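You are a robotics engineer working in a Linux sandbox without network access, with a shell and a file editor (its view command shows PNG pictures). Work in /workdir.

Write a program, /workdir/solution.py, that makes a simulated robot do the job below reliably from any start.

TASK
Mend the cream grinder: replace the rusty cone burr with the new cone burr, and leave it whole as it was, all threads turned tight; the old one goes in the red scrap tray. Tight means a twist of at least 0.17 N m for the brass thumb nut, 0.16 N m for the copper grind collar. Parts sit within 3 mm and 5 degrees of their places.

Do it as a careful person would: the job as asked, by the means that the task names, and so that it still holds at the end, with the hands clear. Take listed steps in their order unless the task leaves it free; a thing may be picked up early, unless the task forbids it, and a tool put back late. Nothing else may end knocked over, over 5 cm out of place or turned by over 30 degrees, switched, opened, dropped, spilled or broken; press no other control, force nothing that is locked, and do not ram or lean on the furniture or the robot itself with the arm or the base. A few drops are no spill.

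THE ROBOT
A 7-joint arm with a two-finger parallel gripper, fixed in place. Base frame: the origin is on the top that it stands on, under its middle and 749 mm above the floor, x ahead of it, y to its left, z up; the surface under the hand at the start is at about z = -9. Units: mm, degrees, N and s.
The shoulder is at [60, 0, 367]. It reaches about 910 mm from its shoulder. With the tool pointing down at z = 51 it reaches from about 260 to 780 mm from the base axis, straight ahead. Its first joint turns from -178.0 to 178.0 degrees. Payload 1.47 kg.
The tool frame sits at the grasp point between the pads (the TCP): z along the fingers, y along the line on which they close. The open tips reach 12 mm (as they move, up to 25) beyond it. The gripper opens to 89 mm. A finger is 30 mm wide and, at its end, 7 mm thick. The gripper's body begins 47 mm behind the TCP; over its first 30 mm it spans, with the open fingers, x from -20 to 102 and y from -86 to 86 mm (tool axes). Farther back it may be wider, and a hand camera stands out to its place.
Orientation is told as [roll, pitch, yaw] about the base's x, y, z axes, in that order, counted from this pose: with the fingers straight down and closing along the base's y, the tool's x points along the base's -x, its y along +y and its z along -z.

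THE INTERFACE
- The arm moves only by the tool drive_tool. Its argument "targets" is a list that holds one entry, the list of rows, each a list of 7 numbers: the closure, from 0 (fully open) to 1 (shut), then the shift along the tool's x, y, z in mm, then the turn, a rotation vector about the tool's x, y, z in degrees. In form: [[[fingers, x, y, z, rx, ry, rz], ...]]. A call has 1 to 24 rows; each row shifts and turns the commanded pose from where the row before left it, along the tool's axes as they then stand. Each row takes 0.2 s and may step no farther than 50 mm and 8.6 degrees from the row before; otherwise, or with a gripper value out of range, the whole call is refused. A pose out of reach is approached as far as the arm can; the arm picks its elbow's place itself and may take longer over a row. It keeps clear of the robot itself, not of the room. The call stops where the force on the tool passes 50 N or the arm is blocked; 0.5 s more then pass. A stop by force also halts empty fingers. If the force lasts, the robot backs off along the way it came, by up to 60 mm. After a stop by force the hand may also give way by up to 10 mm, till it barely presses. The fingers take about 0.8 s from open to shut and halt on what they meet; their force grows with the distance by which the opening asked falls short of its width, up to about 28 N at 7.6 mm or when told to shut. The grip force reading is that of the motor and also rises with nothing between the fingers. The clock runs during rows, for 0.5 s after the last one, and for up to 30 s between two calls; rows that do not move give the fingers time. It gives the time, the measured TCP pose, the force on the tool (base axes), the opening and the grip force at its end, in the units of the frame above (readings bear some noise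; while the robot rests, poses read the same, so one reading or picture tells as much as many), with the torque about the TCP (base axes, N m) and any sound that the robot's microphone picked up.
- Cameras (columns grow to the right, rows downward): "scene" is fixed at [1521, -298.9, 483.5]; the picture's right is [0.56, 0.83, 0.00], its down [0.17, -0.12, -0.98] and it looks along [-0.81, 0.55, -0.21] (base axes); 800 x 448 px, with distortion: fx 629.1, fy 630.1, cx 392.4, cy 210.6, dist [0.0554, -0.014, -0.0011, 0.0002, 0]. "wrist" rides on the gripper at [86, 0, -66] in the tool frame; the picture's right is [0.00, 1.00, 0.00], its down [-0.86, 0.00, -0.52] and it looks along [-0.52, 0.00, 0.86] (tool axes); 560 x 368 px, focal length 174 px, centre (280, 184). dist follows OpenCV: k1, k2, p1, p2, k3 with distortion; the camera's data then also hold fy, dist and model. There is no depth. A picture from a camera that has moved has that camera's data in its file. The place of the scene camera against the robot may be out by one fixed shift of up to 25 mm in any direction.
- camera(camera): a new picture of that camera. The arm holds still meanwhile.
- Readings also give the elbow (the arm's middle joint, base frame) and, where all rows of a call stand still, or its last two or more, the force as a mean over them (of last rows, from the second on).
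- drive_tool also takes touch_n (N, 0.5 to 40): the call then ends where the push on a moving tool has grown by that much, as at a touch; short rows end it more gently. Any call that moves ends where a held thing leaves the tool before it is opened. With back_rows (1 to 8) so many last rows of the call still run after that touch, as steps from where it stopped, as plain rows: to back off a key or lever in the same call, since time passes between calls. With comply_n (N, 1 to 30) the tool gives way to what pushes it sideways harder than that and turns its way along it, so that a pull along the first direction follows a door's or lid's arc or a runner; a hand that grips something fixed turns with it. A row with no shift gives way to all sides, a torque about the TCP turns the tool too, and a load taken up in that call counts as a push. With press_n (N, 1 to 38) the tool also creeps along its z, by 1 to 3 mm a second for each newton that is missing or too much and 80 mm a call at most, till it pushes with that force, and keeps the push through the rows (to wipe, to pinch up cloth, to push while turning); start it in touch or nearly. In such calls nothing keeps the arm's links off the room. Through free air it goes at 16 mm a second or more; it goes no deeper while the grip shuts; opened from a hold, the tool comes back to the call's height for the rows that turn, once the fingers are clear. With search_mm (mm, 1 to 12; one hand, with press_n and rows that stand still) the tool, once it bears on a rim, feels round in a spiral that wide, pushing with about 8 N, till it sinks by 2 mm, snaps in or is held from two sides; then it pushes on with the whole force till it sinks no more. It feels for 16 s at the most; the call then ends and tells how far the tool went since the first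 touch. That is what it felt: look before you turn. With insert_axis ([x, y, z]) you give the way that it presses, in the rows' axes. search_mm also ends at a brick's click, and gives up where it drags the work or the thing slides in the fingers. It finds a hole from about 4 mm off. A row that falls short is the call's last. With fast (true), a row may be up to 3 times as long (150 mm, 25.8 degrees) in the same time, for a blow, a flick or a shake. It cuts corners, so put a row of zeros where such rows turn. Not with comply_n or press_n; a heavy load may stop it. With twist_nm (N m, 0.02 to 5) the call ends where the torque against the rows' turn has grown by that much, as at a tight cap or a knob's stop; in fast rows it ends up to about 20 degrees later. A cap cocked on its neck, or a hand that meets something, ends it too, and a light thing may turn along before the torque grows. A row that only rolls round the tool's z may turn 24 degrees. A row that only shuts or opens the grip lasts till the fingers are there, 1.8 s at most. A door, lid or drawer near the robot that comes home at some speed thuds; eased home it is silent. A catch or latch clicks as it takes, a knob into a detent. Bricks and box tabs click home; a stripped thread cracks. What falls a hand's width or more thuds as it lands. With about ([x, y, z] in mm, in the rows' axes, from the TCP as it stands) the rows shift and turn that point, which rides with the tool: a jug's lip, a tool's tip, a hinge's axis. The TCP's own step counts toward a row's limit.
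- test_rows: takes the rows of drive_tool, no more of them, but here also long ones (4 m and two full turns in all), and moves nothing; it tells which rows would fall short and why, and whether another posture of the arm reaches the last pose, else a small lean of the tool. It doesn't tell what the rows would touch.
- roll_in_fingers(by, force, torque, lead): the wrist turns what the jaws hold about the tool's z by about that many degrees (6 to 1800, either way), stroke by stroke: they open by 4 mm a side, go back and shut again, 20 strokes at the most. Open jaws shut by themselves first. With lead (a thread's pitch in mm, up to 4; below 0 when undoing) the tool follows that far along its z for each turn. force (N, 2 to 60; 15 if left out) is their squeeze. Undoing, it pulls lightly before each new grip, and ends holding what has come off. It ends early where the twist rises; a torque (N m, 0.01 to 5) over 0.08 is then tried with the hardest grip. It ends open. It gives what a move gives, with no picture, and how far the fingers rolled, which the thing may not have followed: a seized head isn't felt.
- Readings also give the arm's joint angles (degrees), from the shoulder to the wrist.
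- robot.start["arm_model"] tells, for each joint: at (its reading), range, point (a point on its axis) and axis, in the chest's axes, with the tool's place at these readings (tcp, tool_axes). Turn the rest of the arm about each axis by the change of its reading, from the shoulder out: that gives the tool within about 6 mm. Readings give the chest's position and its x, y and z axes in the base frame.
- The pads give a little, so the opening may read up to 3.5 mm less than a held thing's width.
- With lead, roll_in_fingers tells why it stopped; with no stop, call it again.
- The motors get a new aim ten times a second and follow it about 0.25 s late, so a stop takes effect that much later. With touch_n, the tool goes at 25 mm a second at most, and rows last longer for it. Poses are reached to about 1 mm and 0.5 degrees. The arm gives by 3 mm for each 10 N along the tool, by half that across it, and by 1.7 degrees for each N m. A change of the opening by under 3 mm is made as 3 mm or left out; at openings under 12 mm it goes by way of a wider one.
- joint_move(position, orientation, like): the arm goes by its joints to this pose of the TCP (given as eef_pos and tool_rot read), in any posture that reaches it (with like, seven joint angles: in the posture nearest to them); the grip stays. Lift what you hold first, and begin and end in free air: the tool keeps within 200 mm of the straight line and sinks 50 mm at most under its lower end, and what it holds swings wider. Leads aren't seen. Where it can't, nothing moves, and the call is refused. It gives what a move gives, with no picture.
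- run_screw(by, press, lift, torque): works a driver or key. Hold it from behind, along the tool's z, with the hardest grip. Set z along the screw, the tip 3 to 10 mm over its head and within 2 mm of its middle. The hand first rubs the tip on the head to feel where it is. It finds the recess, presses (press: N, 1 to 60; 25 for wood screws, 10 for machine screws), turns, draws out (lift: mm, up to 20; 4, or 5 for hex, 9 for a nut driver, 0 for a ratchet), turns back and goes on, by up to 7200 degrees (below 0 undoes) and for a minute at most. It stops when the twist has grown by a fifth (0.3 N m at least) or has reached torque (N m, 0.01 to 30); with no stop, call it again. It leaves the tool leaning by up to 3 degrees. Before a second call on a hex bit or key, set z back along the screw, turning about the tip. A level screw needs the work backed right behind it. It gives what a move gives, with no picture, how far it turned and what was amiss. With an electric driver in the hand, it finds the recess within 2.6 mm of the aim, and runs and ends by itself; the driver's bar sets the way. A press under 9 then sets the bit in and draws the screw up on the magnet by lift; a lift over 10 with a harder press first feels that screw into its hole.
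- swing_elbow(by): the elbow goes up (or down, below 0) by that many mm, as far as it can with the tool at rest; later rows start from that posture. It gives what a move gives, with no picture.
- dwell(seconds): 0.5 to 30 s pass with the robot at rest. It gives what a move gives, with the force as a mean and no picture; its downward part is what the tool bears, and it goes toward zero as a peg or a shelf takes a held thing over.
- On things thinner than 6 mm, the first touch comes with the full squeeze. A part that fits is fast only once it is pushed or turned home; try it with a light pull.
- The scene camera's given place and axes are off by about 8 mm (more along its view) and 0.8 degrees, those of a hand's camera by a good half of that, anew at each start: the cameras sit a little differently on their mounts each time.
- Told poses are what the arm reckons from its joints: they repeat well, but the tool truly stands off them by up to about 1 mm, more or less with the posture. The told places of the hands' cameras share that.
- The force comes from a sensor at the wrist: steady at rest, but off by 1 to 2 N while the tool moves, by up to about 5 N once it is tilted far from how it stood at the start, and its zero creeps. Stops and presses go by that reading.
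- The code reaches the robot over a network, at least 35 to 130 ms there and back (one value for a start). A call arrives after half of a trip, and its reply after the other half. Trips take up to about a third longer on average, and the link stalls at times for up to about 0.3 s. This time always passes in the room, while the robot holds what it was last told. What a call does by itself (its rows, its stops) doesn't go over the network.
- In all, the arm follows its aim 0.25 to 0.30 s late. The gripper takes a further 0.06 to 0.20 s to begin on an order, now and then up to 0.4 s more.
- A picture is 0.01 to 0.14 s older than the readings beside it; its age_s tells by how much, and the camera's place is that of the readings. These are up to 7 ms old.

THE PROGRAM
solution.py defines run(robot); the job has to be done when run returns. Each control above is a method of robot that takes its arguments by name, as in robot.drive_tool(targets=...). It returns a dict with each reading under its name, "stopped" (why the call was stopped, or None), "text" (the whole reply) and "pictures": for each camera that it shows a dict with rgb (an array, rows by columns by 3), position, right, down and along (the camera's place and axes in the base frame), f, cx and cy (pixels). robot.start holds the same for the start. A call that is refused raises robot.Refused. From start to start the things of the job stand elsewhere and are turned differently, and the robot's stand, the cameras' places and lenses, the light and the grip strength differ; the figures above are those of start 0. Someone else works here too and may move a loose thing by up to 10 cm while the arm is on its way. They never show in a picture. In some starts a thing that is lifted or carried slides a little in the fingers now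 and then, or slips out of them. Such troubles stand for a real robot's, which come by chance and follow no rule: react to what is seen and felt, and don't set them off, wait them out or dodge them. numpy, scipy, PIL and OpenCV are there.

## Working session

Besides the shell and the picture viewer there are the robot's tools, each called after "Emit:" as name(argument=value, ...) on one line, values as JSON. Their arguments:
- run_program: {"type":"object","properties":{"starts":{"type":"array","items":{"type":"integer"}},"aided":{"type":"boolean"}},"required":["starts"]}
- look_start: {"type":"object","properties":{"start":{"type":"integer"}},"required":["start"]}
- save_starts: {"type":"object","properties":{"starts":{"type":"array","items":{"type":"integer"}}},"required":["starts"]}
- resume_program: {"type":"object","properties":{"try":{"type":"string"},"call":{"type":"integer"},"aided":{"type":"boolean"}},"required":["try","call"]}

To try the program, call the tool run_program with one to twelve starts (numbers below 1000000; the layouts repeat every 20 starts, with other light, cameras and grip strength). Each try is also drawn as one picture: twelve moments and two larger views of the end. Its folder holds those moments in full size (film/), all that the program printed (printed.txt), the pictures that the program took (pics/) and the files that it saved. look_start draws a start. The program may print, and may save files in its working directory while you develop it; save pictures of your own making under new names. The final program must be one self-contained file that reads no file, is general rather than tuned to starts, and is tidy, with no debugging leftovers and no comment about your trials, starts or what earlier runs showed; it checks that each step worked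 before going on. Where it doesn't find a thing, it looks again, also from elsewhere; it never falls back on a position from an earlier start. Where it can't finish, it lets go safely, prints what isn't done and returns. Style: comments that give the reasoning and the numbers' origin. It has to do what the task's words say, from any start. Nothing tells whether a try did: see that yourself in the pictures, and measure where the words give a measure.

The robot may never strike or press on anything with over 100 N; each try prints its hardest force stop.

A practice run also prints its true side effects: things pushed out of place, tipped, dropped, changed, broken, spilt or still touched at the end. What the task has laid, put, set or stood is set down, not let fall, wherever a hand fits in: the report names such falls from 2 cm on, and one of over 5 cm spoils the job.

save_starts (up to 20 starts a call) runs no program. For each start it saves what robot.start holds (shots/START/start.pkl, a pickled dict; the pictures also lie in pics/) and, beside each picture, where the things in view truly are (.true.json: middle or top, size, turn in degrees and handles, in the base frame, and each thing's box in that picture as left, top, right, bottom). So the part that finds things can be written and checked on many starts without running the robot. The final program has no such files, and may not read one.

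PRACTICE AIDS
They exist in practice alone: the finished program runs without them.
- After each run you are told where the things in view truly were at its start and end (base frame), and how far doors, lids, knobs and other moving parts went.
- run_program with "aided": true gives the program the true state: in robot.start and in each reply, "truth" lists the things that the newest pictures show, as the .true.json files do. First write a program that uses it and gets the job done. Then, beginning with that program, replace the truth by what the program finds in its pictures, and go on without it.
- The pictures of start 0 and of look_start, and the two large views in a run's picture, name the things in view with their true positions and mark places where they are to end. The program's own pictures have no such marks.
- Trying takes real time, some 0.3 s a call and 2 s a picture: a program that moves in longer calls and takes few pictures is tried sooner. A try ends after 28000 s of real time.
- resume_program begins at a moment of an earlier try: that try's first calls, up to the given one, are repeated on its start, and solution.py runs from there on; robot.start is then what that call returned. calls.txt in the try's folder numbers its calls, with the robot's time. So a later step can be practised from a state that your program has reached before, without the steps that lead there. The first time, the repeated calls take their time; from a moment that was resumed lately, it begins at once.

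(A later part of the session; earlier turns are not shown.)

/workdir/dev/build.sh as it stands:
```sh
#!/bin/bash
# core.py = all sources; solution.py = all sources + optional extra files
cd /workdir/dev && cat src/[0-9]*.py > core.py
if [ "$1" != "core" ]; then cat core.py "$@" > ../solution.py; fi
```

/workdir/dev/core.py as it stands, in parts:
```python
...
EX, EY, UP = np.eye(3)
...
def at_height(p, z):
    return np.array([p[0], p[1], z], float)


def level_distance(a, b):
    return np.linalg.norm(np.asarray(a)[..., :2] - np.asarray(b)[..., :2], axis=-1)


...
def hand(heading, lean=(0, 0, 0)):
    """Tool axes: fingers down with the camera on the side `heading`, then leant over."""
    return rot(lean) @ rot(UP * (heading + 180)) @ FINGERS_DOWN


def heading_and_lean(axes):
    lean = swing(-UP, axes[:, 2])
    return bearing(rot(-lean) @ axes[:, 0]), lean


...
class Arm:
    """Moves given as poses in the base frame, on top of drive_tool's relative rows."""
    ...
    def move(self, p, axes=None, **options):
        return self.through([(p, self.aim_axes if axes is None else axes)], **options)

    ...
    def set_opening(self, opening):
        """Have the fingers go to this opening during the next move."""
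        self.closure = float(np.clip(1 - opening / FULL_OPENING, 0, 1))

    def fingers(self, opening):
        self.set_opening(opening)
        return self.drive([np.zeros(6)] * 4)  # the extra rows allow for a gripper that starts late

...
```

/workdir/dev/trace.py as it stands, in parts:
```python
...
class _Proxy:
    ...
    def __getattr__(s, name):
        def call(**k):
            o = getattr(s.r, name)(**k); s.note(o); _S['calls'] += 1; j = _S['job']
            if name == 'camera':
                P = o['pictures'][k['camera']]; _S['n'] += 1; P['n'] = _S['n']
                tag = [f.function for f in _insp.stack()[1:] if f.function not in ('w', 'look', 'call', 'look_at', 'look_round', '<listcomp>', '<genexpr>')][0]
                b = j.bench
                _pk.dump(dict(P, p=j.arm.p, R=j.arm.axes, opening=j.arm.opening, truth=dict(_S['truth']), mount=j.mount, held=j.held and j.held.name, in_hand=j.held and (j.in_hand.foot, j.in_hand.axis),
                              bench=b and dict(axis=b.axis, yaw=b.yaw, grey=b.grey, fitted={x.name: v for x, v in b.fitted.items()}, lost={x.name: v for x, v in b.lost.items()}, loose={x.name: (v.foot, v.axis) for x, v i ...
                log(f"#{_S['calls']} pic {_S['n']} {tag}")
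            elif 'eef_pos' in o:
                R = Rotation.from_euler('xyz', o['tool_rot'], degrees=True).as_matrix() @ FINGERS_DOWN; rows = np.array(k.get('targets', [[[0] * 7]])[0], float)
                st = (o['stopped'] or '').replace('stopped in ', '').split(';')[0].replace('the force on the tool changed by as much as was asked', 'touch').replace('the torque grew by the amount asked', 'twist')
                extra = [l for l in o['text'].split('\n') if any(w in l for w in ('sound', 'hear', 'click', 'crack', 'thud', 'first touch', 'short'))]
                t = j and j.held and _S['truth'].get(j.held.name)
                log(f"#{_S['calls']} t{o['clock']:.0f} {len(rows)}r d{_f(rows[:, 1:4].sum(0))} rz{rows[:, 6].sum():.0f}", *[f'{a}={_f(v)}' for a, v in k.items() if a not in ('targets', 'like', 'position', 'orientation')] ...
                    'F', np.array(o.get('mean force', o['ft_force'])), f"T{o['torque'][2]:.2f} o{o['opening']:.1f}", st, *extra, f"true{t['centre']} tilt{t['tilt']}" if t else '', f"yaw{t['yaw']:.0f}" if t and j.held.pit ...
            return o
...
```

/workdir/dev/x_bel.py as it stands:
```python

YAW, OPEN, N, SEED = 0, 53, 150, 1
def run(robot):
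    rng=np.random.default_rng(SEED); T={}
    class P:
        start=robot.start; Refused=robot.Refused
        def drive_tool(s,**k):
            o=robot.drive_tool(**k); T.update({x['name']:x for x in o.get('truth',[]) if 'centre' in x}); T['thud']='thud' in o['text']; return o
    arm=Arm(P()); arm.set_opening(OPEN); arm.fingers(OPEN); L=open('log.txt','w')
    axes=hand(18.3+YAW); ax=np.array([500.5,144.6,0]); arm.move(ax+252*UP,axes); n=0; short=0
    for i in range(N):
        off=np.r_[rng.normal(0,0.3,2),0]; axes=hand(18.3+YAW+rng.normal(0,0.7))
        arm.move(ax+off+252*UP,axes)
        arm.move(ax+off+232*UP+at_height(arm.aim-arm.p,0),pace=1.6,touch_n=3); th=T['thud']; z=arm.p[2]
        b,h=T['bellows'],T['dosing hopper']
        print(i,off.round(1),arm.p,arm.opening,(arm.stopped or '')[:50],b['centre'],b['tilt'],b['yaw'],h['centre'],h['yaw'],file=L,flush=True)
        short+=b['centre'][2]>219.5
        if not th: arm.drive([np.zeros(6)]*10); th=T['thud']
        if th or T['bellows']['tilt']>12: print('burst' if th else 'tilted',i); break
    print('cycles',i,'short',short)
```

```bash
cd /workdir/runs; head -40 020_start14/log.txt | sed 's/stopped in //; s/the force on the tool changed/touch/' | cut -c1-170
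```

```text
0 [0.1 0.2 0. ] [500.3 144.2 239.9] 53.5 row 11: touch b [500.0, 145.0, 218.0] 0 -105.0 [500.0, 145.0, 182.0] -104.0
```

```bash
cd /workdir/dev; sed -i 's/^YAW, OPEN, N, SEED = .*/YAW, OPEN, N, SEED = 11, 53, 60, 1/' x_bel.py; ./build.sh x_bel.py
```

```text
(no output)
```

Emit:
resume_program(try="018_start14", call=438, aided=true)

```text
start 14: the program ran to its end; ended at 1040 s after 8 calls; force stops 1, the hardest at 147 N; side effects: burr hopper on the floor; burr bellows is still touched; picture: runs/021_start14/film.png
truly, at the start (base frame, mm): cream grinder middle [481.0, 149.0, 83.0], turned -103.0 degrees; new cone burr middle [400.0, -175.0, 4.0], turned -4.0 degrees; dosing hopper middle [500.0, 144.0, 182.0], turned -103.0 degrees; bellows middle [500.0, 144.0, 218.0], turned -103.0 degrees; bellows lid middle [500.0, 144.0, 246.0], turned -103.0 degrees; copper grind collar middle [500.0, 144.0, 152.0], turned -103.0 degrees; red scrap tray top [709.0, 229.0, -4.0], turned -124.0 degrees
truly, at the end (base frame, mm): cream grinder middle [470.0, 149.0, 83.0], turned -105.0 degrees; new cone burr middle [488.0, 145.0, 149.0], turned 111.0 degrees; ring burr middle [488.0, 144.0, 147.0], turned -104.0 degrees; dosing hopper middle [302.0, 132.0, 64.0], turned -41.0 degrees; bellows middle [518.0, 147.0, 262.0], turned -70.0 degrees; bellows lid middle [538.0, 303.0, 6.0], turned -90.0 degrees; brass thumb nut middle [488.0, 144.0, 170.0], turned -52.0 degrees; copper grind collar middle [488.0, 144.0, 152.0], turned -58.0 degrees; red scrap tray middle [709.0, 229.0, 4.0], turned -124.0 degrees; spare part card middle [387.0, -100.0, 4.0], turned -159.0 degrees; red t-shirt middle [767.0, -77.0, 14.0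], its own corners (two of the hem, then the upper outer ends) [[714.0, -63.0, -5.0], [774.0, -75.0, -7.0], [753.0, -145.0, -7.0], [806.0, 40.0, -7.0]], the middle of its top edge [825.0, -78.0, -6.0], 22% lying open
burst 1
cycles 1 short 0
```

```bash
cd /workdir/runs; head -30 021_start14/log.txt | sed 's/stopped in //; s/the force on the tool changed/touch/' | cut -c1-170
```

```text
0 [0.1 0.2 0. ] [500.4 144.4 239.5] 53.5 row 11: touch b [500.0, 145.0, 218.0] 0 -94.0 [500.0, 145.0, 182.0] -104.0
1 [-0.4  0.3  0. ] [500.  144.2 240.3] 53.5 row 10: touch b [500.0, 144.0, 218.0] 0 -94.0 [500.0, 144.0, 182.0] -104.0
```

```bash
cd /workdir/dev; cat > x_bel2.py <<'E'

import pickle
def run(robot):
    rng=np.random.default_rng(1); T={}; L=open('log.txt','w')
    def note(o):
        T.update({x['name']:x for x in o.get('truth',[]) if 'centre' in x}); T['thud']='thud' in o['text']; b,h=T['bellows'],T['dosing hopper']
        print(o.get('clock'),o.get('eef_pos'),o.get('ft_force'),o.get('torque'),o.get('opening'),o.get('gripper_force'),b['centre'],b['tilt'],b['yaw'],b['foot_top_z'],b['size'],h['centre'],h['tilt'],h['yaw'],file=L,flush=True); return o
    class P:
        start=robot.start; Refused=robot.Refused
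        def drive_tool(s,**k): return note(robot.drive_tool(**k))
    arm=Arm(P()); arm.fingers(53)
    axes=hand(18.3); ax=np.array([500.5,144.6,0]); arm.move(ax+252*UP,axes)
    off=np.r_[rng.normal(0,0.3,2),0]; axes=hand(18.3+rng.normal(0,0.7))
    arm.move(ax+off+252*UP,axes)
    arm.move(ax+off+232*UP+at_height(arm.aim-arm.p,0),pace=1.6,touch_n=3); ims=[]
    for i in range(70):
        o=note(robot.camera(camera='wrist')); ims.append(o['pictures']['wrist']['rgb'])
        if T['bellows']['tilt']>12 or T['dosing hopper']['tilt']>12: break
    pickle.dump(ims,open('ims.pkl','wb'))
E
./build.sh x_bel2.py
```

```text
(no output)
```

Emit:
resume_program(try="018_start14", call=438, aided=true)

```text
start 14: the program ran to its end; ended at 1036 s after 74 calls; force stops 0; side effects: burr bellows is still touched; picture: runs/022_start14/film.png
truly, at the start (base frame, mm): cream grinder middle [481.0, 149.0, 83.0], turned -103.0 degrees; new cone burr middle [400.0, -175.0, 4.0], turned -4.0 degrees; dosing hopper middle [500.0, 144.0, 182.0], turned -103.0 degrees; bellows middle [500.0, 144.0, 218.0], turned -103.0 degrees; bellows lid middle [500.0, 144.0, 246.0], turned -103.0 degrees; copper grind collar middle [500.0, 144.0, 152.0], turned -103.0 degrees; red scrap tray top [709.0, 229.0, -4.0], turned -124.0 degrees
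truly, at the end (base frame, mm): cream grinder middle [481.0, 149.0, 83.0], turned -104.0 degrees; dosing hopper middle [500.0, 145.0, 182.0], turned -104.0 degrees; bellows middle [501.0, 145.0, 218.0], turned -105.0 degrees; bellows lid middle [538.0, 303.0, 6.0], turned -90.0 degrees; copper grind collar middle [500.0, 144.0, 152.0], turned -57.0 degrees; red scrap tray middle [709.0, 229.0, 4.0], turned -124.0 degrees; spare part card middle [387.0, -100.0, 4.0], turned -159.0 degrees; red t-shirt middle [767.0, -77.0, 14.0], its own corners (two of the hem, then the upper outer ends) [[714.0, -63.0, -5.0], [774.0, -75.0, -7.0], [753.0, -145.0, -7.0], [806.0, 40.0, -7.0]], the middle of its top edge [825.0, -78.0, -6.0], 22% lying open
```

```bash
cd /workdir/runs; wc -l 022_start14/log.txt; sed 's/\.0\([],]\)/\1/g; s/, / /g' 022_start14/log.txt | (head -14; echo; tail -8)
```

```text
74 022_start14/log.txt
1026.3 [500.8 145 273] [-0.2 0.1 -0.7] [0 -0.02 0.02] 53.2 1.0 [501 145 251] 0 -105.0 [230 272] [58 58 42] [500 145 182] 0 -104.0
1027.2 [500.3 144.3 252.5] [0.2 0.2 -0.5] [0 0.04 0.02] 53.2 1.0 [500 145 230] 0 -105.0 [209 252] [58 58 42] [500 145 182] 0 -104.0
1028.0 [500 144.4 252.4] [-0.1 0.3 -0.7] [-0.03 0 0.02] 53.2 1.2 [500 145 230] 0 -105.0 [209 252] [58 58 42] [500 145 182] 0 -104.0
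1030.7 [501 144.7 239.5] [0.1 0.4 -0.5] [-0.04 0.03 0.02] 54.0 1.9 [501 145 218] 0 -105.0 [197 239] [58 58 42] [500 145 182] 0 -104.0
None None None None None None [501 145 218] 0 -105.0 [197 239] [58 58 42] [500 145 182] 0 -104.0
None None None None None None [501 145 218] 0 -105.0 [197 239] [58 58 42] [500 145 182] 0 -104.0
None None None None None None [501 145 218] 0 -105.0 [197 239] [58 58 42] [500 145 182] 0 -104.0
None None None None None None [501 145 218] 0 -105.0 [197 239] [58 58 42] [500 145 182] 0 -104.0
None None None None None None [501 145 218] 0 -105.0 [197 239] [58 58 42] [500 145 182] 0 -104.0
None None None None None None [501 145 218] 0 -105.0 [197 239] [58 58 42] [500 145 182] 0 -104.0
None None None None None None [501 145 218] 0 -105.0 [197 239] [58 58 42] [500 145 182] 0 -104.0
None None None None None None [501 145 218] 0 -105.0 [197 239] [58 58 42] [500 145 182] 0 -104.0
None None None None None None [501 145 218] 0 -105.0 [197 239] [58 58 42] [500 145 182] 0 -104.0
None None None None None None [501 145 218] 0 -105.0 [197 239] [58 58 42] [500 145 182] 0 -104.0

None None None None None None [501 145 218] 0 -105.0 [197 239] [58 58 42] [500 145 182] 0 -104.0
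None None None None None None [501 145 218] 0 -105.0 [197 239] [58 58 42] [500 145 182] 0 -104.0
None None None None None None [501 145 218] 0 -105.0 [197 239] [58 58 42] [500 145 182] 0 -104.0
None None None None None None [501 145 218] 0 -105.0 [197 239] [58 58 42] [500 145 182] 0 -104.0
None None None None None None [501 145 218] 0 -105.0 [197 239] [58 58 42] [500 145 182] 0 -104.0
None None None None None None [501 145 218] 0 -105.0 [197 239] [58 58 42] [500 145 182] 0 -104.0
None None None None None None [501 145 218] 0 -105.0 [197 239] [58 58 42] [500 145 182] 0 -104.0
None None None None None None [501 145 218] 0 -105.0 [197 239] [58 58 42] [500 145 182] 0 -104.0
```

```bash
cd /workdir/dev; cat > x_bel.py <<'E'

PHASES, SEED = [(53, 4, 40), (0, 4, 40), (0, 0, 40), (53, 0, 40)], 2
def run(robot):
    rng=np.random.default_rng(SEED); T={'thud':False}; L=open('log.txt','w')
    class P:
        start=robot.start; Refused=robot.Refused
        def drive_tool(s,**k):
            o=robot.drive_tool(**k); T.update({x['name']:x for x in o.get('truth',[]) if 'centre' in x}); b,h=T['bellows'],T['dosing hopper']
            T['thud']|='thud' in o['text'] or h['tilt']>12 or b['tilt']>15
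            print(o['clock'],o['eef_pos'],o['ft_force'],o['opening'],o['gripper_force'],b['centre'],b['tilt'],b['yaw'],h['centre'],h['tilt'],(o['stopped'] or '')[11:34],file=L,flush=True); return o
    arm=Arm(P()); axes=hand(18.3); ax=np.array([500.2,144.5,0]); arm.set_opening(53)
    for OPEN,GAP,N in PHASES:
        arm.move(ax+254*UP,axes); arm.fingers(OPEN); z=arm.p[2]-T['bellows']['centre'][2]+218+GAP
        arm.move(ax+(z-3*(GAP==0))*UP+at_height(arm.aim-arm.p,0),pace=1.6,touch_n=3); z=arm.aim[2]
        for i in range(N):
            arm.move(ax+np.r_[rng.normal(0,0.5,2),z],rest=8)
            if T['thud']: print('burst',OPEN,GAP,i); return
        print('safe',OPEN,GAP,N)
E
./build.sh x_bel.py
```

```text
(no output)
```

Emit:
resume_program(try="018_start14", call=438, aided=true)

```text
start 14: the program ran to its end; ended at 1254 s after 98 calls; force stops 0; side effects: burr hopper on the floor; burr bellows on the floor; picture: runs/023_start14/film.png
truly, at the start (base frame, mm): cream grinder middle [481.0, 149.0, 83.0], turned -103.0 degrees; new cone burr middle [400.0, -175.0, 4.0], turned -4.0 degrees; dosing hopper middle [500.0, 144.0, 182.0], turned -103.0 degrees; bellows middle [500.0, 144.0, 218.0], turned -103.0 degrees; bellows lid middle [500.0, 144.0, 246.0], turned -103.0 degrees; copper grind collar middle [500.0, 144.0, 152.0], turned -103.0 degrees; red scrap tray top [709.0, 229.0, -4.0], turned -124.0 degrees
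truly, at the end (base frame, mm): cream grinder middle [481.0, 146.0, 83.0], turned -103.0 degrees; new cone burr middle [499.0, 142.0, 149.0], turned 113.0 degrees; ring burr middle [499.0, 142.0, 147.0], turned -103.0 degrees; dosing hopper middle [1068.0, 20.0, 25.0], turned -144.0 degrees; bellows middle [311.0, 342.0, 33.0], turned 2.0 degrees; bellows lid middle [538.0, 303.0, 6.0], turned -90.0 degrees; brass thumb nut middle [499.0, 142.0, 170.0], turned -50.0 degrees; copper grind collar middle [499.0, 142.0, 152.0], turned -66.0 degrees; red scrap tray middle [709.0, 229.0, 4.0], turned -124.0 degrees; spare part card middle [387.0, -100.0, 4.0], turned -159.0 degrees; red t-shirt middle [767.0, -77.0, 14.0], its own corners (two of the hem, then the upper outer ends) [[714.0, -63.0, -5.0], [774.0, -75.0, -7.0], [753.0, -145.0, -7.0], [806.0, 40.0, -7.0]], the middle of its top edge [825.0, -78.0, -6.0], 22% lying open
safe 53 4 40
safe 0 4 40
burst 0 0 8
```

```bash
cd /workdir/runs; sed 's/\.0\([],]\)/\1/g; s/, / /g' 023_start14/log.txt | (head -7; echo; tail -8)
```

```text
1025.8 [499.9 144.2 254.9] [-0.1 0.3 -0.4] 53.2 1.1 [500 144 233] 0 -105.0 [500 145 182] 0 
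1027.2 [500 144.2 254.7] [0.1 0.1 -0.3] 53.2 1.0 [500 144 233] 0 -105.0 [500 145 182] 0 
1029.2 [500.2 144 243.7] [-0.3 0.3 -0.3] 53.2 1.3 [500 144 221] 0 -105.0 [500 145 182] 0 
1031.6 [500.3 144 244.1] [0 0.5 -0.1] 53.2 1.0 [500 144 222] 0 -105.0 [500 145 182] 0 
1034.0 [499.7 142.7 243.9] [-0.1 0.6 -0.4] 53.2 1.5 [500 143 222] 0 -105.0 [500 145 182] 0 
1036.4 [500.4 144.3 243.5] [-0.3 0.3 -0.5] 53.2 0.9 [500 145 221] 0 -105.0 [500 145 182] 0 
1038.8 [500.4 144.3 243.5] [-0.3 0.3 -0.4] 53.2 1.3 [500 145 221] 0 -105.0 [500 145 182] 0 

1236.9 [499.2 142.5 243.7] [0.2 0.3 -0.1] 38.9 24.7 [499 143 218] 0 -105.0 [500 144 182] 0 
1239.3 [499.6 143.8 243.9] [-0.3 0.4 0.1] 38.9 24.8 [500 144 218] 0 -105.0 [500 144 182] 0 
1241.7 [499.6 143.8 243.9] [0 0.5 0.1] 38.9 24.6 [500 144 218] 0 -105.0 [500 144 182] 0 
1244.1 [499.6 143.8 243.9] [0.2 0.3 0] 38.9 24.4 [500 144 218] 0 -105.0 [500 144 182] 0 
1246.5 [499.6 143.8 243.9] [-0.1 0.1 -0.2] 38.9 24.8 [500 144 218] 0 -105.0 [500 144 182] 0 
1249.0 [499.6 143.8 243.9] [-0.2 0.4 0] 38.9 25.0 [500 144 218] 0 -105.0 [500 144 182] 0 
1251.4 [499.6 143.8 243.9] [-0.2 0.2 0] 38.9 24.7 [500 144 218] 0 -105.0 [500 144 182] 0 
1254.2 [498.4 143.5 242.9] [-0.1 0 0] 4.8 2.4 [346 317 55] 174 -27.0 [1027 23 20] 44 row 9: the held thing l
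```

```bash
cd /workdir/dev; cat > x_bel.py <<'E'

def run(robot):
    rng=np.random.default_rng(3); T={'thud':False}; L=open('log.txt','w')
    class P:
        start=robot.start; Refused=robot.Refused
        def drive_tool(s,**k):
            o=robot.drive_tool(**k); T.update({x['name']:x for x in o.get('truth',[]) if 'centre' in x}); b,h=T['bellows'],T['dosing hopper']
            T['thud']|='thud' in o['text'] or h['tilt']>12 or b['tilt']>15
            print(o['clock'],o['eef_pos'],o['ft_force'],o['opening'],o['gripper_force'],b['centre'],b['tilt'],b['yaw'],h['centre'],h['tilt'],(o['stopped'] or '')[11:34],file=L,flush=True); return o
    arm=Arm(P()); axes=hand(18.3); ax=np.array([500.2,144.5,0]); arm.set_opening(53)
    for OPEN in (53,47,0):
        arm.move(ax+254*UP,axes); arm.fingers(OPEN); z=arm.p[2]-T['bellows']['centre'][2]+218+4
        arm.move(ax+z*UP,pace=1.6,touch_n=3); r=[]
        for d in (axes[:,0],-axes[:,0],axes[:,1],-axes[:,1]):
            arm.move(ax+z*UP+6*d,pace=0.4,touch_n=1.2); r.append(round(float((arm.p-ax)@d),1)); arm.move(ax+z*UP)
        print(OPEN,arm.squeeze,r)
    bad=0
    for i in range(100):
        arm.move(ax+254*UP,axes); z=arm.p[2]-T['bellows']['centre'][2]+218+4; off=np.r_[rng.normal(0,0.5,2),0]
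        ok=arm.move(ax+off+z*UP+at_height(arm.aim-arm.p,0),pace=1.6,touch_n=3)
        arm.fingers(82); b=T['bellows']
        if not ok or b['tilt']>1 or b['centre'][2]>219: print('bad',i,ok,off.round(1),b['centre'],b['tilt']); bad+=1
        if T['thud'] or bad>8: print('burst at release',i); return
        arm.move(ax+np.r_[rng.normal(0,0.3,2),237]); arm.fingers(63)
        arm.set_opening(47); arm.move(arm.aim+8*UP,pace=1.5)
        if T['thud']: print('burst at grip',i); return
    print('all safe')
E
./build.sh x_bel.py
```

```text
(no output)
```

Emit:
resume_program(try="018_start14", call=438, aided=true)

```text
start 14: the program ran to its end; ended at 1140 s after 66 calls; force stops 1, the hardest at 90 N; side effects: burr bellows on the floor; picture: runs/024_start14/film.png
truly, at the start (base frame, mm): cream grinder middle [481.0, 149.0, 83.0], turned -103.0 degrees; new cone burr middle [400.0, -175.0, 4.0], turned -4.0 degrees; dosing hopper middle [500.0, 144.0, 182.0], turned -103.0 degrees; bellows middle [500.0, 144.0, 218.0], turned -103.0 degrees; bellows lid middle [500.0, 144.0, 246.0], turned -103.0 degrees; copper grind collar middle [500.0, 144.0, 152.0], turned -103.0 degrees; red scrap tray top [709.0, 229.0, -4.0], turned -124.0 degrees
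truly, at the end (base frame, mm): cream grinder middle [416.0, 126.0, 83.0], turned -97.0 degrees; new cone burr middle [435.0, 124.0, 149.0], turned 119.0 degrees; ring burr middle [435.0, 124.0, 147.0], turned -98.0 degrees; dosing hopper middle [144.0, -48.0, 24.0], turned 48.0 degrees; bellows lid middle [538.0, 303.0, 6.0], turned -90.0 degrees; brass thumb nut middle [435.0, 124.0, 170.0], turned -44.0 degrees; copper grind collar middle [435.0, 124.0, 152.0], turned -48.0 degrees; rusty cone burr middle [709.0, 230.0, 11.0], turned -93.0 degrees; red scrap tray top [709.0, 229.0, -4.0], turned -124.0 degrees; red scrap tray middle [709.0, 229.0, 4.0], turned -124.0 degrees; spare part card middle [387.0, -100.0, 4.0], turned -159.0 degrees; red t-shirt middle [767.0, -77.0, 14.0], its own corners (two of the hem, then the upper outer ends) [[714.0, -63.0, -5.0], [774.0, -75.0, -7.0], [753.0, -145.0, -7.0], [806.0, 40.0, -7.0]], the middle of its top edge [825.0, -78.0, -6.0], 22% lying open
53 2.1 [5.9, 4.1, 6.7, 5.5]
47 4.3 [4.8, 5.2, 6.8, 4.4]
0 24.5 [4.6, 5.7, 5.8, 5.3]
bad 5 True [0.  0.8 0. ] [-200.0, -290.0, 8.0] 50
burst at release 5
```

```bash
cd /workdir/runs; sed 's/\.0\([],]\)/\1/g; s/, / /g' 024_start14/log.txt | tail -14
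```

```text
1120.3 [500.2 144.2 243.3] [-0.2 0.4 -0.2] 48.4 4.4 [500 145 222] 0 -105.0 [501 145 182] 0 
1122.1 [500.2 144.1 243.1] [0 0.2 0] 82.0 0.1 [500 144 218] 0 -105.0 [501 144 182] 0 
1123.0 [500.6 144.4 236.2] [-0.1 0.4 0] 82.0 0.0 [500 144 218] 0 -105.0 [501 144 182] 0 
1124.8 [500.7 144.5 235.8] [-0.1 0.1 -0.1] 63.1 0.2 [500 144 218] 0 -105.0 [501 144 182] 0 
1126.6 [500.2 144.4 243.9] [0 0.2 -0.8] 48.4 4.0 [500 145 223] 0 -105.0 [500 145 182] 0 
1127.4 [501 144.8 253.3] [0 0.3 -0.3] 48.4 3.9 [500 145 233] 0 -105.0 [500 145 182] 0 
1129.6 [499.9 144.3 240.8] [0 0.5 -0.4] 48.4 4.3 [499 144 220] 0 -105.0 [500 145 182] 0 
1131.6 [499.9 144.3 240.7] [-0.1 0.3 0.1] 81.6 0.2 [499 144 218] 0 -105.0 [500 145 182] 0 
1132.4 [500.4 144.4 236] [-0.2 0.6 0.1] 81.6 0.1 [499 144 218] 0 -105.0 [500 145 182] 0 
1134.2 [500.4 144.3 235.9] [-0.2 0.4 0.1] 63.6 0.0 [499 144 218] 0 -105.0 [500 145 182] 0 
1136.0 [501 144.4 244] [0.3 0.2 -0.8] 48.0 3.9 [500 145 224] 0 -105.0 [500 144 182] 0 
1136.9 [500.5 144.5 252.8] [-0.2 0.4 -1] 48.0 3.6 [499 144 233] 0 -105.0 [500 144 182] 0 
1139.1 [499.9 145.3 240.9] [-0.3 0.1 -0.3] 48.0 4.2 [499 145 221] 0 -105.0 [500 144 182] 0 
1139.8 [520 152 254.3] [-0.8 0.3 -1.6] 68.8 1.8 [-200 -290 8] 50 -56.0 [140 -44 21] 70 row 1: the force on the
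```

```bash
cd /workdir/dev; cat > x_bel.py <<'E'

def run(robot):
    rng=np.random.default_rng(4); T={'thud':False}; L=open('log.txt','w')
    class P:
        start=robot.start; Refused=robot.Refused
        def drive_tool(s,**k):
            o=robot.drive_tool(**k); T.update({x['name']:x for x in o.get('truth',[]) if 'centre' in x}); b,h=T['bellows'],T['dosing hopper']
            T['thud']|='thud' in o['text'] or h['tilt']>12 or b['tilt']>15
            print(o['clock'],o['eef_pos'],o['ft_force'],o['opening'],o['gripper_force'],b['centre'],b['tilt'],b['yaw'],h['centre'],h['tilt'],(o['stopped'] or '')[11:34],file=L,flush=True); return o
    arm=Arm(P()); axes=hand(18.3); ax=np.array([500.2,144.5,0]); arm.set_opening(53)
    arm.move(ax+254*UP,axes); arm.move(ax+245*UP,pace=1.6); arm.fingers(82)
    if T['thud']: print('burst at first'); return
    w=ax+22.4*axes[:,1]; arm.move(ax+280*UP); arm.set_opening(24); arm.move(w+280*UP,rest=4); z=239+25.2-15
    for i in range(40):
        arm.move(w+z*UP,pace=5,touch_n=4); arm.fingers(0)
        if i==0: robot.camera(camera='wrist'); print(arm.opening,arm.squeeze)
        arm.move(w+(z+14)*UP,pace=5)
        arm.move(w+(z-4)*UP+at_height(arm.aim-arm.p,0),pace=1.6,touch_n=3); b=T['bellows']
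        if b['tilt']>1 or b['centre'][2]>219: print('short',i,b['centre'],b['tilt'])
        h=arm.aim[2]
        for k in range(3): arm.move(w+np.r_[rng.normal(0,0.5,2),h],rest=8)
        if T['thud']: print('burst while held',i); return
        arm.fingers(24)
        if T['thud']: print('burst at release',i); return
    print('all safe')
E
./build.sh x_bel.py
```

```text
(no output)
```

Emit:
resume_program(try="018_start14", call=438, aided=true)

```text
start 14: the program ran to its end; ended at 1047 s after 13 calls; force stops 0; side effects: burr bellows is still touched; picture: runs/025_start14/film.png
truly, at the start (base frame, mm): cream grinder middle [481.0, 149.0, 83.0], turned -103.0 degrees; new cone burr middle [400.0, -175.0, 4.0], turned -4.0 degrees; dosing hopper middle [500.0, 144.0, 182.0], turned -103.0 degrees; bellows middle [500.0, 144.0, 218.0], turned -103.0 degrees; bellows lid middle [500.0, 144.0, 246.0], turned -103.0 degrees; copper grind collar middle [500.0, 144.0, 152.0], turned -103.0 degrees; red scrap tray top [709.0, 229.0, -4.0], turned -124.0 degrees
truly, at the end (base frame, mm): cream grinder middle [442.0, -11.0, 45.0], turned 78.0 degrees; dosing hopper middle [476.0, 20.0, 120.0], turned -102.0 degrees; bellows middle [496.0, 144.0, 214.0], turned -114.0 degrees; bellows lid middle [538.0, 303.0, 6.0], turned -90.0 degrees; brass thumb nut middle [443.0, -100.0, 39.0], turned -16.0 degrees; copper grind collar middle [447.0, -82.0, 40.0], turned -8.0 degrees; rusty cone burr middle [709.0, 230.0, 11.0], turned -93.0 degrees; red scrap tray top [709.0, 229.0, -4.0], turned -124.0 degrees; red scrap tray middle [709.0, 229.0, 4.0], turned -124.0 degrees; spare part card middle [384.0, -109.0, 4.0], turned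 -162.0 degrees; red t-shirt middle [767.0, -77.0, 14.0], its own corners (two of the hem, then the upper outer ends) [[714.0, -63.0, -5.0], [774.0, -75.0, -7.0], [753.0, -145.0, -7.0], [806.0, 40.0, -7.0]], the middle of its top edge [825.0, -78.0, -6.0], 22% lying open
9.6 27.9
short 0 [497.0, 144.0, 214.0] 11
burst while held 0
```

```bash
cd /workdir/runs; sed 's/\.0\([],]\)/\1/g; s/, / /g' 025_start14/log.txt > /tmp/l; sed -n 5,16p /tmp/l; echo; tail -8 /tmp/l
```

```text
1031.8 [507.2 123 280.7] [0 0.8 -0.3] 24.0 0.0 [500 144 218] 0 -105.0 [500 145 182] 0 
1033.8 [507.1 122.8 249.2] [-0.1 0.3 0.1] 24.0 0.1 [500 144 218] 0 -105.0 [500 145 182] 0 
1035.7 [507.1 123 249.3] [0 0.2 -0.7] 9.6 27.9 [497 144 218] 11 -114.0 [474 18 123] 16 
1037.0 [506.9 123.2 264.4] [-0.1 0 -0.7] 9.6 27.7 [497 144 233] 11 -114.0 [476 20 120] 4 
1040.0 [506.9 123.1 245.4] [-0.2 0.2 -0.4] 9.2 27.9 [497 144 214] 11 -114.0 [476 20 120] 4 
1042.4 [506 122.7 245.6] [-0.1 0.2 -0.3] 9.2 27.3 [496 144 214] 11 -114.0 [476 20 120] 4 
1044.8 [507.7 123.5 246.2] [-0.1 0.6 -0.5] 9.2 28.2 [498 144 214] 11 -114.0 [476 20 120] 4 
1047.2 [506 122.4 245.9] [-0.2 0.1 -0.5] 9.2 28.6 [496 144 214] 11 -114.0 [476 20 120] 4 

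1031.8 [507.2 123 280.7] [0 0.8 -0.3] 24.0 0.0 [500 144 218] 0 -105.0 [500 145 182] 0 
1033.8 [507.1 122.8 249.2] [-0.1 0.3 0.1] 24.0 0.1 [500 144 218] 0 -105.0 [500 145 182] 0 
1035.7 [507.1 123 249.3] [0 0.2 -0.7] 9.6 27.9 [497 144 218] 11 -114.0 [474 18 123] 16 
1037.0 [506.9 123.2 264.4] [-0.1 0 -0.7] 9.6 27.7 [497 144 233] 11 -114.0 [476 20 120] 4 
1040.0 [506.9 123.1 245.4] [-0.2 0.2 -0.4] 9.2 27.9 [497 144 214] 11 -114.0 [476 20 120] 4 
1042.4 [506 122.7 245.6] [-0.1 0.2 -0.3] 9.2 27.3 [496 144 214] 11 -114.0 [476 20 120] 4 
1044.8 [507.7 123.5 246.2] [-0.1 0.6 -0.5] 9.2 28.2 [498 144 214] 11 -114.0 [476 20 120] 4 
1047.2 [506 122.4 245.9] [-0.2 0.1 -0.5] 9.2 28.6 [496 144 214] 11 -114.0 [476 20 120] 4 
```

```bash
cd /workdir/dev; cat > x_bel.py <<'E'

YAWS, OPEN, SEED, N = (16, 6, 21, 26, 36, 46, 91), 47, 5, 25
def run(robot):
    rng=np.random.default_rng(SEED); T={'thud':False}; L=open('log.txt','w')
    class P:
        start=robot.start; Refused=robot.Refused
        def drive_tool(s,**k):
            o=robot.drive_tool(**k); T.update({x['name']:x for x in o.get('truth',[]) if 'centre' in x}); b,h=T['bellows'],T['dosing hopper']
            T['thud']|='thud' in o['text'] or h['tilt']>12 or b['tilt']>15
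            print(o['clock'],o['eef_pos'],o['ft_force'],o['opening'],o['gripper_force'],b['centre'],b['tilt'],b['yaw'],h['centre'],h['tilt'],h['yaw'],(o['stopped'] or '')[11:34],file=L,flush=True); return o
    arm=Arm(P()); ax=np.array([500.2,144.5,0]); arm.fingers(OPEN)
    for YAW in YAWS:
        arm.move(ax+254*UP); arm.move(ax+254*UP,hand(18.3+YAW)); z=arm.p[2]-T['bellows']['centre'][2]+218
        arm.move(ax+(z-3)*UP+at_height(arm.aim-arm.p,0),pace=1.6,touch_n=3); z=arm.aim[2]; d=T['bellows']['yaw']-T['dosing hopper']['yaw']
        for i in range(N):
            arm.move(ax+np.r_[rng.normal(0,0.5,2),z-0.02*i],rest=8)
            if T['thud']: print('burst',YAW,d,i); return
        print('safe',d,end='; ')
E
./build.sh x_bel.py
```

```text
(no output)
```

Emit:
resume_program(try="018_start14", call=438, aided=true)

```text
start 14: the program ran to its end; ended at 1292 s after 117 calls; force stops 0; side effects: burr bellows is still touched; picture: runs/026_start14/film.png
truly, at the start (base frame, mm): cream grinder middle [481.0, 149.0, 83.0], turned -103.0 degrees; new cone burr middle [400.0, -175.0, 4.0], turned -4.0 degrees; dosing hopper middle [500.0, 144.0, 182.0], turned -103.0 degrees; bellows middle [500.0, 144.0, 218.0], turned -103.0 degrees; bellows lid middle [500.0, 144.0, 246.0], turned -103.0 degrees; copper grind collar middle [500.0, 144.0, 152.0], turned -103.0 degrees; red scrap tray top [709.0, 229.0, -4.0], turned -124.0 degrees
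truly, at the end (base frame, mm): cream grinder middle [482.0, 148.0, 83.0], turned -104.0 degrees; dosing hopper middle [499.0, 143.0, 183.0], turned -113.0 degrees; bellows middle [496.0, 137.0, 223.0], turned -69.0 degrees; bellows lid middle [538.0, 303.0, 6.0], turned -90.0 degrees; brass thumb nut middle [500.0, 143.0, 170.0], turned -3.0 degrees; copper grind collar middle [500.0, 143.0, 152.0], turned -66.0 degrees; red scrap tray middle [709.0, 229.0, 4.0], turned -124.0 degrees; spare part card middle [387.0, -100.0, 4.0], turned -159.0 degrees; red t-shirt middle [767.0, -77.0, 14.0], its own corners (two of the hem, then the upper outer ends) [[714.0, -63.0, -5.0], [774.0, -75.0, -7.0], [753.0, -145.0, -7.0], [806.0, 40.0, -7.0]], the middle of its top edge [825.0, -78.0, -6.0], 22% lying open
safe 14.0; safe 13.0; safe 29.0; safe 34.0; burst 36 44.0 0
```

```bash
cd /workdir/runs; sed 's/\.0\([],]\)/\1/g; s/, / /g' 026_start14/log.txt > /tmp/l; sed -n '4,6p;20p;29,34p;50p;57,61p;80p;100p' /tmp/l; echo; tail -6 /tmp/l
```

```text
1031.1 [500.7 144.6 242] [-0.6 0.5 0.5] 48.0 4.4 [501 145 218] 0 -90.0 [500 145 183] 0 -104.0 row 10: the force on th
1033.5 [499.8 144.4 241.8] [0.1 0.6 -0.1] 48.0 4.5 [494 140 221] 8 -90.0 [498 143 185] 5 -115.0 
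1035.9 [499.8 144.3 241.8] [0.4 0.6 -0.2] 48.0 4.8 [494 140 221] 8 -90.0 [498 143 185] 5 -115.0 
1069.9 [499.7 144.2 241.7] [0.1 0.3 -0.2] 48.0 4.0 [494 141 221] 8 -90.0 [498 142 184] 5 -115.0 
1091.6 [500.4 144.1 241.8] [0.2 0.4 -0.2] 48.0 4.5 [494 141 221] 8 -90.0 [498 143 184] 5 -114.0 
1092.4 [500.7 143.3 254.3] [-0.1 0.6 -0.6] 48.0 5.0 [495 140 233] 8 -90.0 [500 143 182] 0 -113.0 
1093.4 [500.3 144.3 254.8] [0 0.1 -0.7] 48.0 4.8 [494 142 234] 8 -99.0 [500 143 182] 0 -113.0 
1095.7 [500.5 143.6 245.9] [0.1 0.3 -0.5] 48.0 4.2 [494 141 225] 4 -100.0 [500 143 182] 0 -113.0 row 8: the force on the
1098.1 [500.7 143.7 246.2] [0 0.3 -0.4] 48.0 4.5 [494 141 225] 4 -100.0 [500 143 182] 0 -113.0 
1100.5 [500.7 143.7 246.2] [-0.3 0.5 -0.6] 48.0 3.5 [494 141 225] 4 -100.0 [500 143 182] 0 -113.0 
1139.2 [500.8 143.7 245.7] [0.3 0.4 -0.6] 48.0 4.2 [494 141 225] 4 -100.0 [500 143 182] 0 -113.0 
1156.1 [500.7 143.6 246.2] [0 0.2 -0.5] 48.0 3.7 [494 141 226] 4 -100.0 [500 143 182] 0 -113.0 
1156.9 [500.4 143.7 255] [0 0.1 -0.6] 48.0 3.9 [494 141 235] 4 -100.0 [500 143 182] 0 -113.0 
1158.0 [500.5 144 255.1] [0.3 0.2 -0.6] 48.0 4.1 [495 140 235] 4 -85.0 [500 143 182] 0 -113.0 
1160.4 [501 144.1 244.7] [0.1 0.1 -0.3] 48.0 4.6 [495 140 224] 12 -84.0 [499 143 182] 0 -113.0 row 9: the force on the
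1162.9 [500.4 142.8 245] [-0.1 0.6 -0.4] 48.0 4.5 [495 139 224] 12 -84.0 [499 143 182] 0 -113.0 
1208.8 [501.3 142.9 245.2] [0 0.4 -0.6] 48.0 4.0 [496 139 225] 12 -84.0 [499 143 182] 0 -113.0 
1254.1 [501.2 144.5 243.3] [0 0.1 -0.3] 48.0 4.4 [496 140 223] 15 -79.0 [500 143 182] 0 -114.0 

1283.0 [500.5 143.5 243.6] [0.3 0.6 0.3] 48.0 4.4 [495 139 223] 15 -79.0 [499 143 182] 0 -113.0 
1285.4 [500.2 144.3 243.6] [0.3 -0.1 0] 48.0 3.8 [495 140 223] 15 -79.0 [499 143 183] 0 -113.0 
1286.3 [500.3 143.2 254.7] [0.4 0.5 -0.9] 48.0 4.2 [495 139 234] 15 -79.0 [499 143 182] 0 -113.0 
1287.3 [500.4 143.2 254.6] [0.1 -0.1 -0.5] 48.0 4.4 [496 138 234] 15 -69.0 [499 143 182] 0 -113.0 
1290.0 [500.6 144.7 243.2] [0.2 0.4 -0.4] 48.0 4.2 [496 139 223] 17 -69.0 [499 143 182] 0 -113.0 row 11: the force on th
1292.4 [500 142.6 243.7] [0.5 0.9 0.9] 48.0 4.6 [496 137 223] 17 -69.0 [499 143 183] 2 -113.0 
```

```bash
cd /workdir/dev; cat > x_bel.py <<'E'

YAWS, OPEN, SEED, N = (0, 0, 0, 15, 15, 7, 7, 45), 47, 5, 15
def run(robot):
    rng=np.random.default_rng(SEED); T={'thud':False}; L=open('log.txt','w')
    class P:
        start=robot.start; Refused=robot.Refused
        def drive_tool(s,**k):
            o=robot.drive_tool(**k); T.update({x['name']:x for x in o.get('truth',[]) if 'centre' in x}); b,h=T['bellows'],T['dosing hopper']
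            T['thud']|='thud' in o['text'] or h['tilt']>4 or b['tilt']>4 or level_distance(b['centre'],o['eef_pos'])>3.5
            print(o['clock'],o['eef_pos'],o['ft_force'],o['opening'],o['gripper_force'],b['centre'],b['tilt'],b['yaw'],h['centre'],h['tilt'],h['yaw'],(o['stopped'] or '')[11:34],file=L,flush=True); return o
    arm=Arm(P()); arm.fingers(OPEN); ax=at_height(arm.p,0); seat=T['dosing hopper']['centre'][2]+36; H=heading_and_lean(arm.axes)[0]
    for YAW in YAWS:
        arm.move(ax+(seat+36)*UP); arm.move(ax+(seat+36)*UP,hand(H+YAW)); z=arm.p[2]-T['bellows']['centre'][2]+seat
        arm.move(ax+(z-4)*UP+at_height(arm.aim-arm.p,0),pace=1.6,touch_n=3); z=arm.aim[2]; d=T['bellows']['yaw']-T['dosing hopper']['yaw']
        for i in range(N):
            arm.move(ax+np.r_[rng.normal(0,0.5,2),z-0.02*i],rest=8)
            if T['thud']: print('burst',YAW,d,i); return
        print('safe',d,end='; ')
E
./build.sh x_bel.py; grep -n '#363 \|#364 ' ../runs/018_start13/log.txt | cut -c1-160
```

```text
615:   #363 t802 3r d[54.2 0.1 -0.0] rz0 | [183.2 498.8 276.3] H(76.2 l0.1,-0.1) F [0.0 0.1 -0.4] T0.00 o53.6  true[183.0, 498.0, 254.0] tilt0  
616:  #364 t804 5r d[-0.0 0.0 20.2] rz0 touch_n=4.00 | [183.4 498.9 256.0] H(76.2 l-0.0,-0.1) F [0.0 0.1 -0.4] T0.01 o53.6  true[183.0, 499.0, 234.0] tilt0  
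```

Emit:
resume_program(try="018_start13", call=364, aided=true)

```text
start 13: the program ran to its end; ended at 881 s after 18 calls; force stops 1, the hardest at 100 N; side effects: burr bellows on the floor; picture: runs/027_start13/film.png
truly, at the start (base frame, mm): cream grinder middle [168.0, 487.0, 87.0], turned -53.0 degrees; new cone burr middle [298.0, 311.0, 23.0], turned -125.0 degrees; dosing hopper middle [183.0, 498.0, 186.0], turned -53.0 degrees; bellows middle [183.0, 498.0, 222.0], turned -53.0 degrees; bellows lid middle [183.0, 498.0, 250.0], turned -53.0 degrees; copper grind collar middle [183.0, 498.0, 156.0], turned -53.0 degrees; red scrap tray top [7.0, 681.0, 0.0], turned -40.0 degrees
truly, at the end (base frame, mm): cream grinder middle [277.0, 340.0, 48.0], turned 128.0 degrees; ring burr middle [332.0, 301.0, 43.0], turned 131.0 degrees; dosing hopper middle [377.0, 271.0, 23.0], turned -86.0 degrees; bellows lid middle [132.0, 326.0, 10.0], turned -52.0 degrees; brass thumb nut middle [346.0, 283.0, 43.0], turned 37.0 degrees; copper grind collar middle [335.0, 298.0, 44.0], turned 42.0 degrees; rusty cone burr middle [6.0, 684.0, 15.0], turned -35.0 degrees; red scrap tray top [7.0, 681.0, 0.0], turned -40.0 degrees
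burst 0 193.0 0
```

```bash
cd /workdir/runs; sed 's/\.0\([],]\)/\1/g; s/, / /g' 027_start13/log.txt > /tmp/l; tail -5 /tmp/l
```

```text
866.9 [183 501.5 526.1] [-0.2 -0.4 -0.4] 48.1 0.1 [-76 1155 -715] 90 107.0 [377 271 23] 70 -86.0 
872.3 [183.2 501.6 564.8] [0 -0.2 -0.4] 48.1 0.0 [-76 1155 -715] 90 107.0 [377 271 23] 70 -86.0 
877.3 [182.4 501.2 597.1] [-0.2 -0.3 -0.4] 48.1 0.1 [-76 1155 -715] 90 107.0 [377 271 23] 70 -86.0 
878.5 [182.7 499.3 598.5] [-0.2 -0.1 -0.5] 48.1 0.0 [-76 1155 -715] 90 107.0 [377 271 23] 70 -86.0 
881.0 [182.7 499.3 598.5] [-0.3 -0.1 -0.3] 48.1 0.0 [-76 1155 -715] 90 107.0 [377 271 23] 70 -86.0 
```

```bash
head -7 /tmp/l
```

```text
805.4 [183.6 500.2 258.1] [-0.8 -0.2 -0.4] 56.0 2.4 [194 538 52] 120 -68.0 [379 267 33] 96 -143.0 row 4: the force on the
806.8 [183.5 500.1 104.6] [-0.2 0.5 0.3] 48.1 0.1 [400 904 25] 90 -123.0 [377 271 23] 70 -86.0 
807.6 [183.6 499.2 103.4] [-0.3 -0.1 0] 48.1 0.0 [267 1261 -465] 150 165.0 [377 271 23] 70 -86.0 
813.0 [182.8 499.4 142.5] [-0.2 -0.3 -0.2] 48.1 0.1 [-76 1155 -715] 90 107.0 [377 271 23] 70 -86.0 
818.4 [183.2 500 181.2] [-0.2 -0.1 -0.2] 48.1 0.2 [-76 1155 -715] 90 107.0 [377 271 23] 70 -86.0 
823.8 [183.2 500 219.4] [-0.1 -0.1 -0.2] 48.1 0.0 [-76 1155 -715] 90 107.0 [377 271 23] 70 -86.0 
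829.2 [183.5 499.8 257.4] [-0.1 -0.3 -0.2] 48.1 0.0 [-76 1155 -715] 90 107.0 [377 271 23] 70 -86.0 
```

```bash
cd /workdir/dev; cat > x_bel2.py <<'E'

import pickle
def run(robot):
    T={}; L=open('log.txt','w'); ims=[]
    def note(o):
        T.update({x['name']:x for x in o.get('truth',[]) if 'centre' in x}); b,h=T['bellows'],T['dosing hopper']
        print(o.get('clock'),o.get('eef_pos'),o.get('ft_force'),o.get('opening'),o.get('gripper_force'),b['centre'],b['tilt'],b['yaw'],b['foot_top_z'],h['centre'],h['tilt'],h['yaw'],h['foot_top_z'],T['cream grinder']['centre'],file=L,flush=True); return o
    note(robot.start); print(robot.start['text'][:600],file=L)
    o=note(robot.drive_tool(targets=[[[1-47/89,0,0,0,0,0,0]]])); print(o['text'][:600],file=L)
    for i in range(25):
        o=note(robot.camera(camera='wrist')); ims.append(o['pictures']['wrist']['rgb'])
        if T['dosing hopper']['tilt']>30: break
    pickle.dump(ims,open('ims.pkl','wb'))
E
./build.sh x_bel2.py
```

```text
(no output)
```

Emit:
resume_program(try="018_start13", call=364, aided=true)

```text
start 13: the program ran to its end; ended at 807 s after 26 calls; force stops 0; side effects: burr bellows is still touched; picture: runs/028_start13/film.png
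truly, at the start (base frame, mm): cream grinder middle [168.0, 487.0, 87.0], turned -53.0 degrees; new cone burr middle [298.0, 311.0, 23.0], turned -125.0 degrees; dosing hopper middle [183.0, 498.0, 186.0], turned -53.0 degrees; bellows middle [183.0, 498.0, 222.0], turned -53.0 degrees; bellows lid middle [183.0, 498.0, 250.0], turned -53.0 degrees; copper grind collar middle [183.0, 498.0, 156.0], turned -53.0 degrees; red scrap tray top [7.0, 681.0, 0.0], turned -40.0 degrees
truly, at the end (base frame, mm): cream grinder middle [168.0, 486.0, 87.0], turned -54.0 degrees; dosing hopper middle [183.0, 498.0, 186.0], turned -54.0 degrees; bellows middle [183.0, 498.0, 222.0], turned -53.0 degrees; bellows lid middle [132.0, 326.0, 10.0], turned -52.0 degrees; copper grind collar middle [184.0, 498.0, 156.0], turned -8.0 degrees; rusty cone burr middle [6.0, 684.0, 15.0], turned -35.0 degrees; red scrap tray top [7.0, 681.0, 0.0], turned -40.0 degrees; red t-shirt middle [381.0, 628.0, 17.0], its own corners (two of the hem, then the upper outer ends) [[351.0, 582.0, -1.0], [382.0, 635.0, -3.0], [441.0, 593.0, -3.0], [284.0, 703.0, -3.0]], the middle of its top edge [402.0, 682.0, -3.0], 22% lying open; red scrap tray middle [7.0, 681.0, 8.0], turned -40.0 degrees; spare part card middle [298.0, 264.0, 8.0], turned -62.0 degrees
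```

```bash
cd /workdir/runs; sed 's/\.0\([],]\)/\1/g; s/, / /g; s/None //g' 028_start13/log.txt | grep -v '^\(joint\|elbow\|chest\|torque\|tool_rot\)' | uniq -c | cut -c1-200
```

```text
      1 803.5 [183.5 498.7 256.1] [0 0.1 -0.4] 53.6 1.6 [183 499 234] 0 -54.0 [213 255] [183 498 186] 0 -53.0 [164 209] [168 486 87]
      1 clock: 803.5
      1 eef_pos: [183.5 498.7 256.1]
      1 ft_force: [0 0.1 -0.4]
      1 opening: 53.6
      1 gripper_force: 1.6
      1 805.1 [183.4 499.1 257.1] [-0.5 -0.1 -0.1] 52.7 16.0 [183 499 222] 0 -53.0 [201 243] [184 498 186] 0 -53.0 [164 209] [168 486 87]
      1 clock: 805.1
      1 eef_pos: [183.4 499.1 257.1]
      1 ft_force: [-0.5 -0.1 -0.1]
      1 mean force: [-0.12 -0.01 -0.34]
      1 opening: 52.7
      1 gripper_force: 16.0
      1 stopped in row 1: the held thing left the tool; the commanded pose is now the measured one
      1 [184 499 222] 0 -53.0 [201 243] [184 498 186] 0 -53.0 [164 209] [168 486 87]
      1 [183 499 222] 1 -53.0 [201 244] [183 498 186] 0 -54.0 [164 209] [168 486 87]
      1 [183 499 222] 0 -53.0 [201 243] [183 498 186] 0 -54.0 [164 209] [168 486 87]
     18 [183 498 222] 0 -53.0 [201 243] [183 498 186] 0 -54.0 [164 209] [168 486 87]
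      1 [184 498 222] 0 -53.0 [201 243] [183 498 186] 0 -54.0 [164 209] [168 486 87]
      1 [183 499 222] 0 -53.0 [201 243] [183 498 186] 0 -54.0 [164 209] [168 486 87]
      2 [183 498 222] 0 -53.0 [201 243] [183 498 186] 0 -54.0 [164 209] [168 486 87]
```

```bash
cd /workdir/dev; cat > x_bel.py <<'E'

def run(robot):
    rng=np.random.default_rng(4); T={'thud':False}; L=open('log.txt','w')
    class P:
        start=robot.start; Refused=robot.Refused
        def drive_tool(s,**k):
            o=robot.drive_tool(**k); T.update({x['name']:x for x in o.get('truth',[]) if 'centre' in x}); b,h=T['bellows'],T['dosing hopper']
            T['thud']|='thud' in o['text'] or h['tilt']>4 or b['tilt']>12 or level_distance(b['centre'],h['centre'])>4
            print(o['clock'],o['eef_pos'],o['ft_force'],o['opening'],o['gripper_force'],b['centre'],b['tilt'],b['yaw'],h['centre'],h['tilt'],h['yaw'],(o['stopped'] or '')[11:34],file=L,flush=True); return o
    arm=Arm(P()); ax=np.array([183.4,498,0]); arm.set_opening(53)
    arm.move(ax+234*UP,pace=1.6,touch_n=3); arm.fingers(82)
    if T['thud']: print('burst at first'); return
    arm.move(ax+285*UP); arm.fingers(0); z=243+25.2-10
    for i in range(30):
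        arm.move(ax+z*UP,pace=5,touch_n=4); arm.fingers(28)
        if i==0: robot.camera(camera='wrist'); print(arm.opening,arm.squeeze)
        if T['thud']: print('burst at grip',i); return
        arm.move(ax+(z+14)*UP,pace=5)
        arm.move(ax+(z-4)*UP+at_height(arm.aim-arm.p,0),pace=1.6,touch_n=3); b=T['bellows']
        if b['tilt']>1 or b['centre'][2]>223: print('short',i,b['centre'],b['tilt'])
        h=arm.aim[2]
        for k in range(3): arm.move(ax+np.r_[rng.normal(0,0.5,2),h],rest=8)
        if T['thud']: print('burst while held',i); return
        arm.fingers(12)
        if T['thud']: print('burst at release',i); return
    print('all safe')
E
./build.sh x_bel.py
```

```text
(no output)
```

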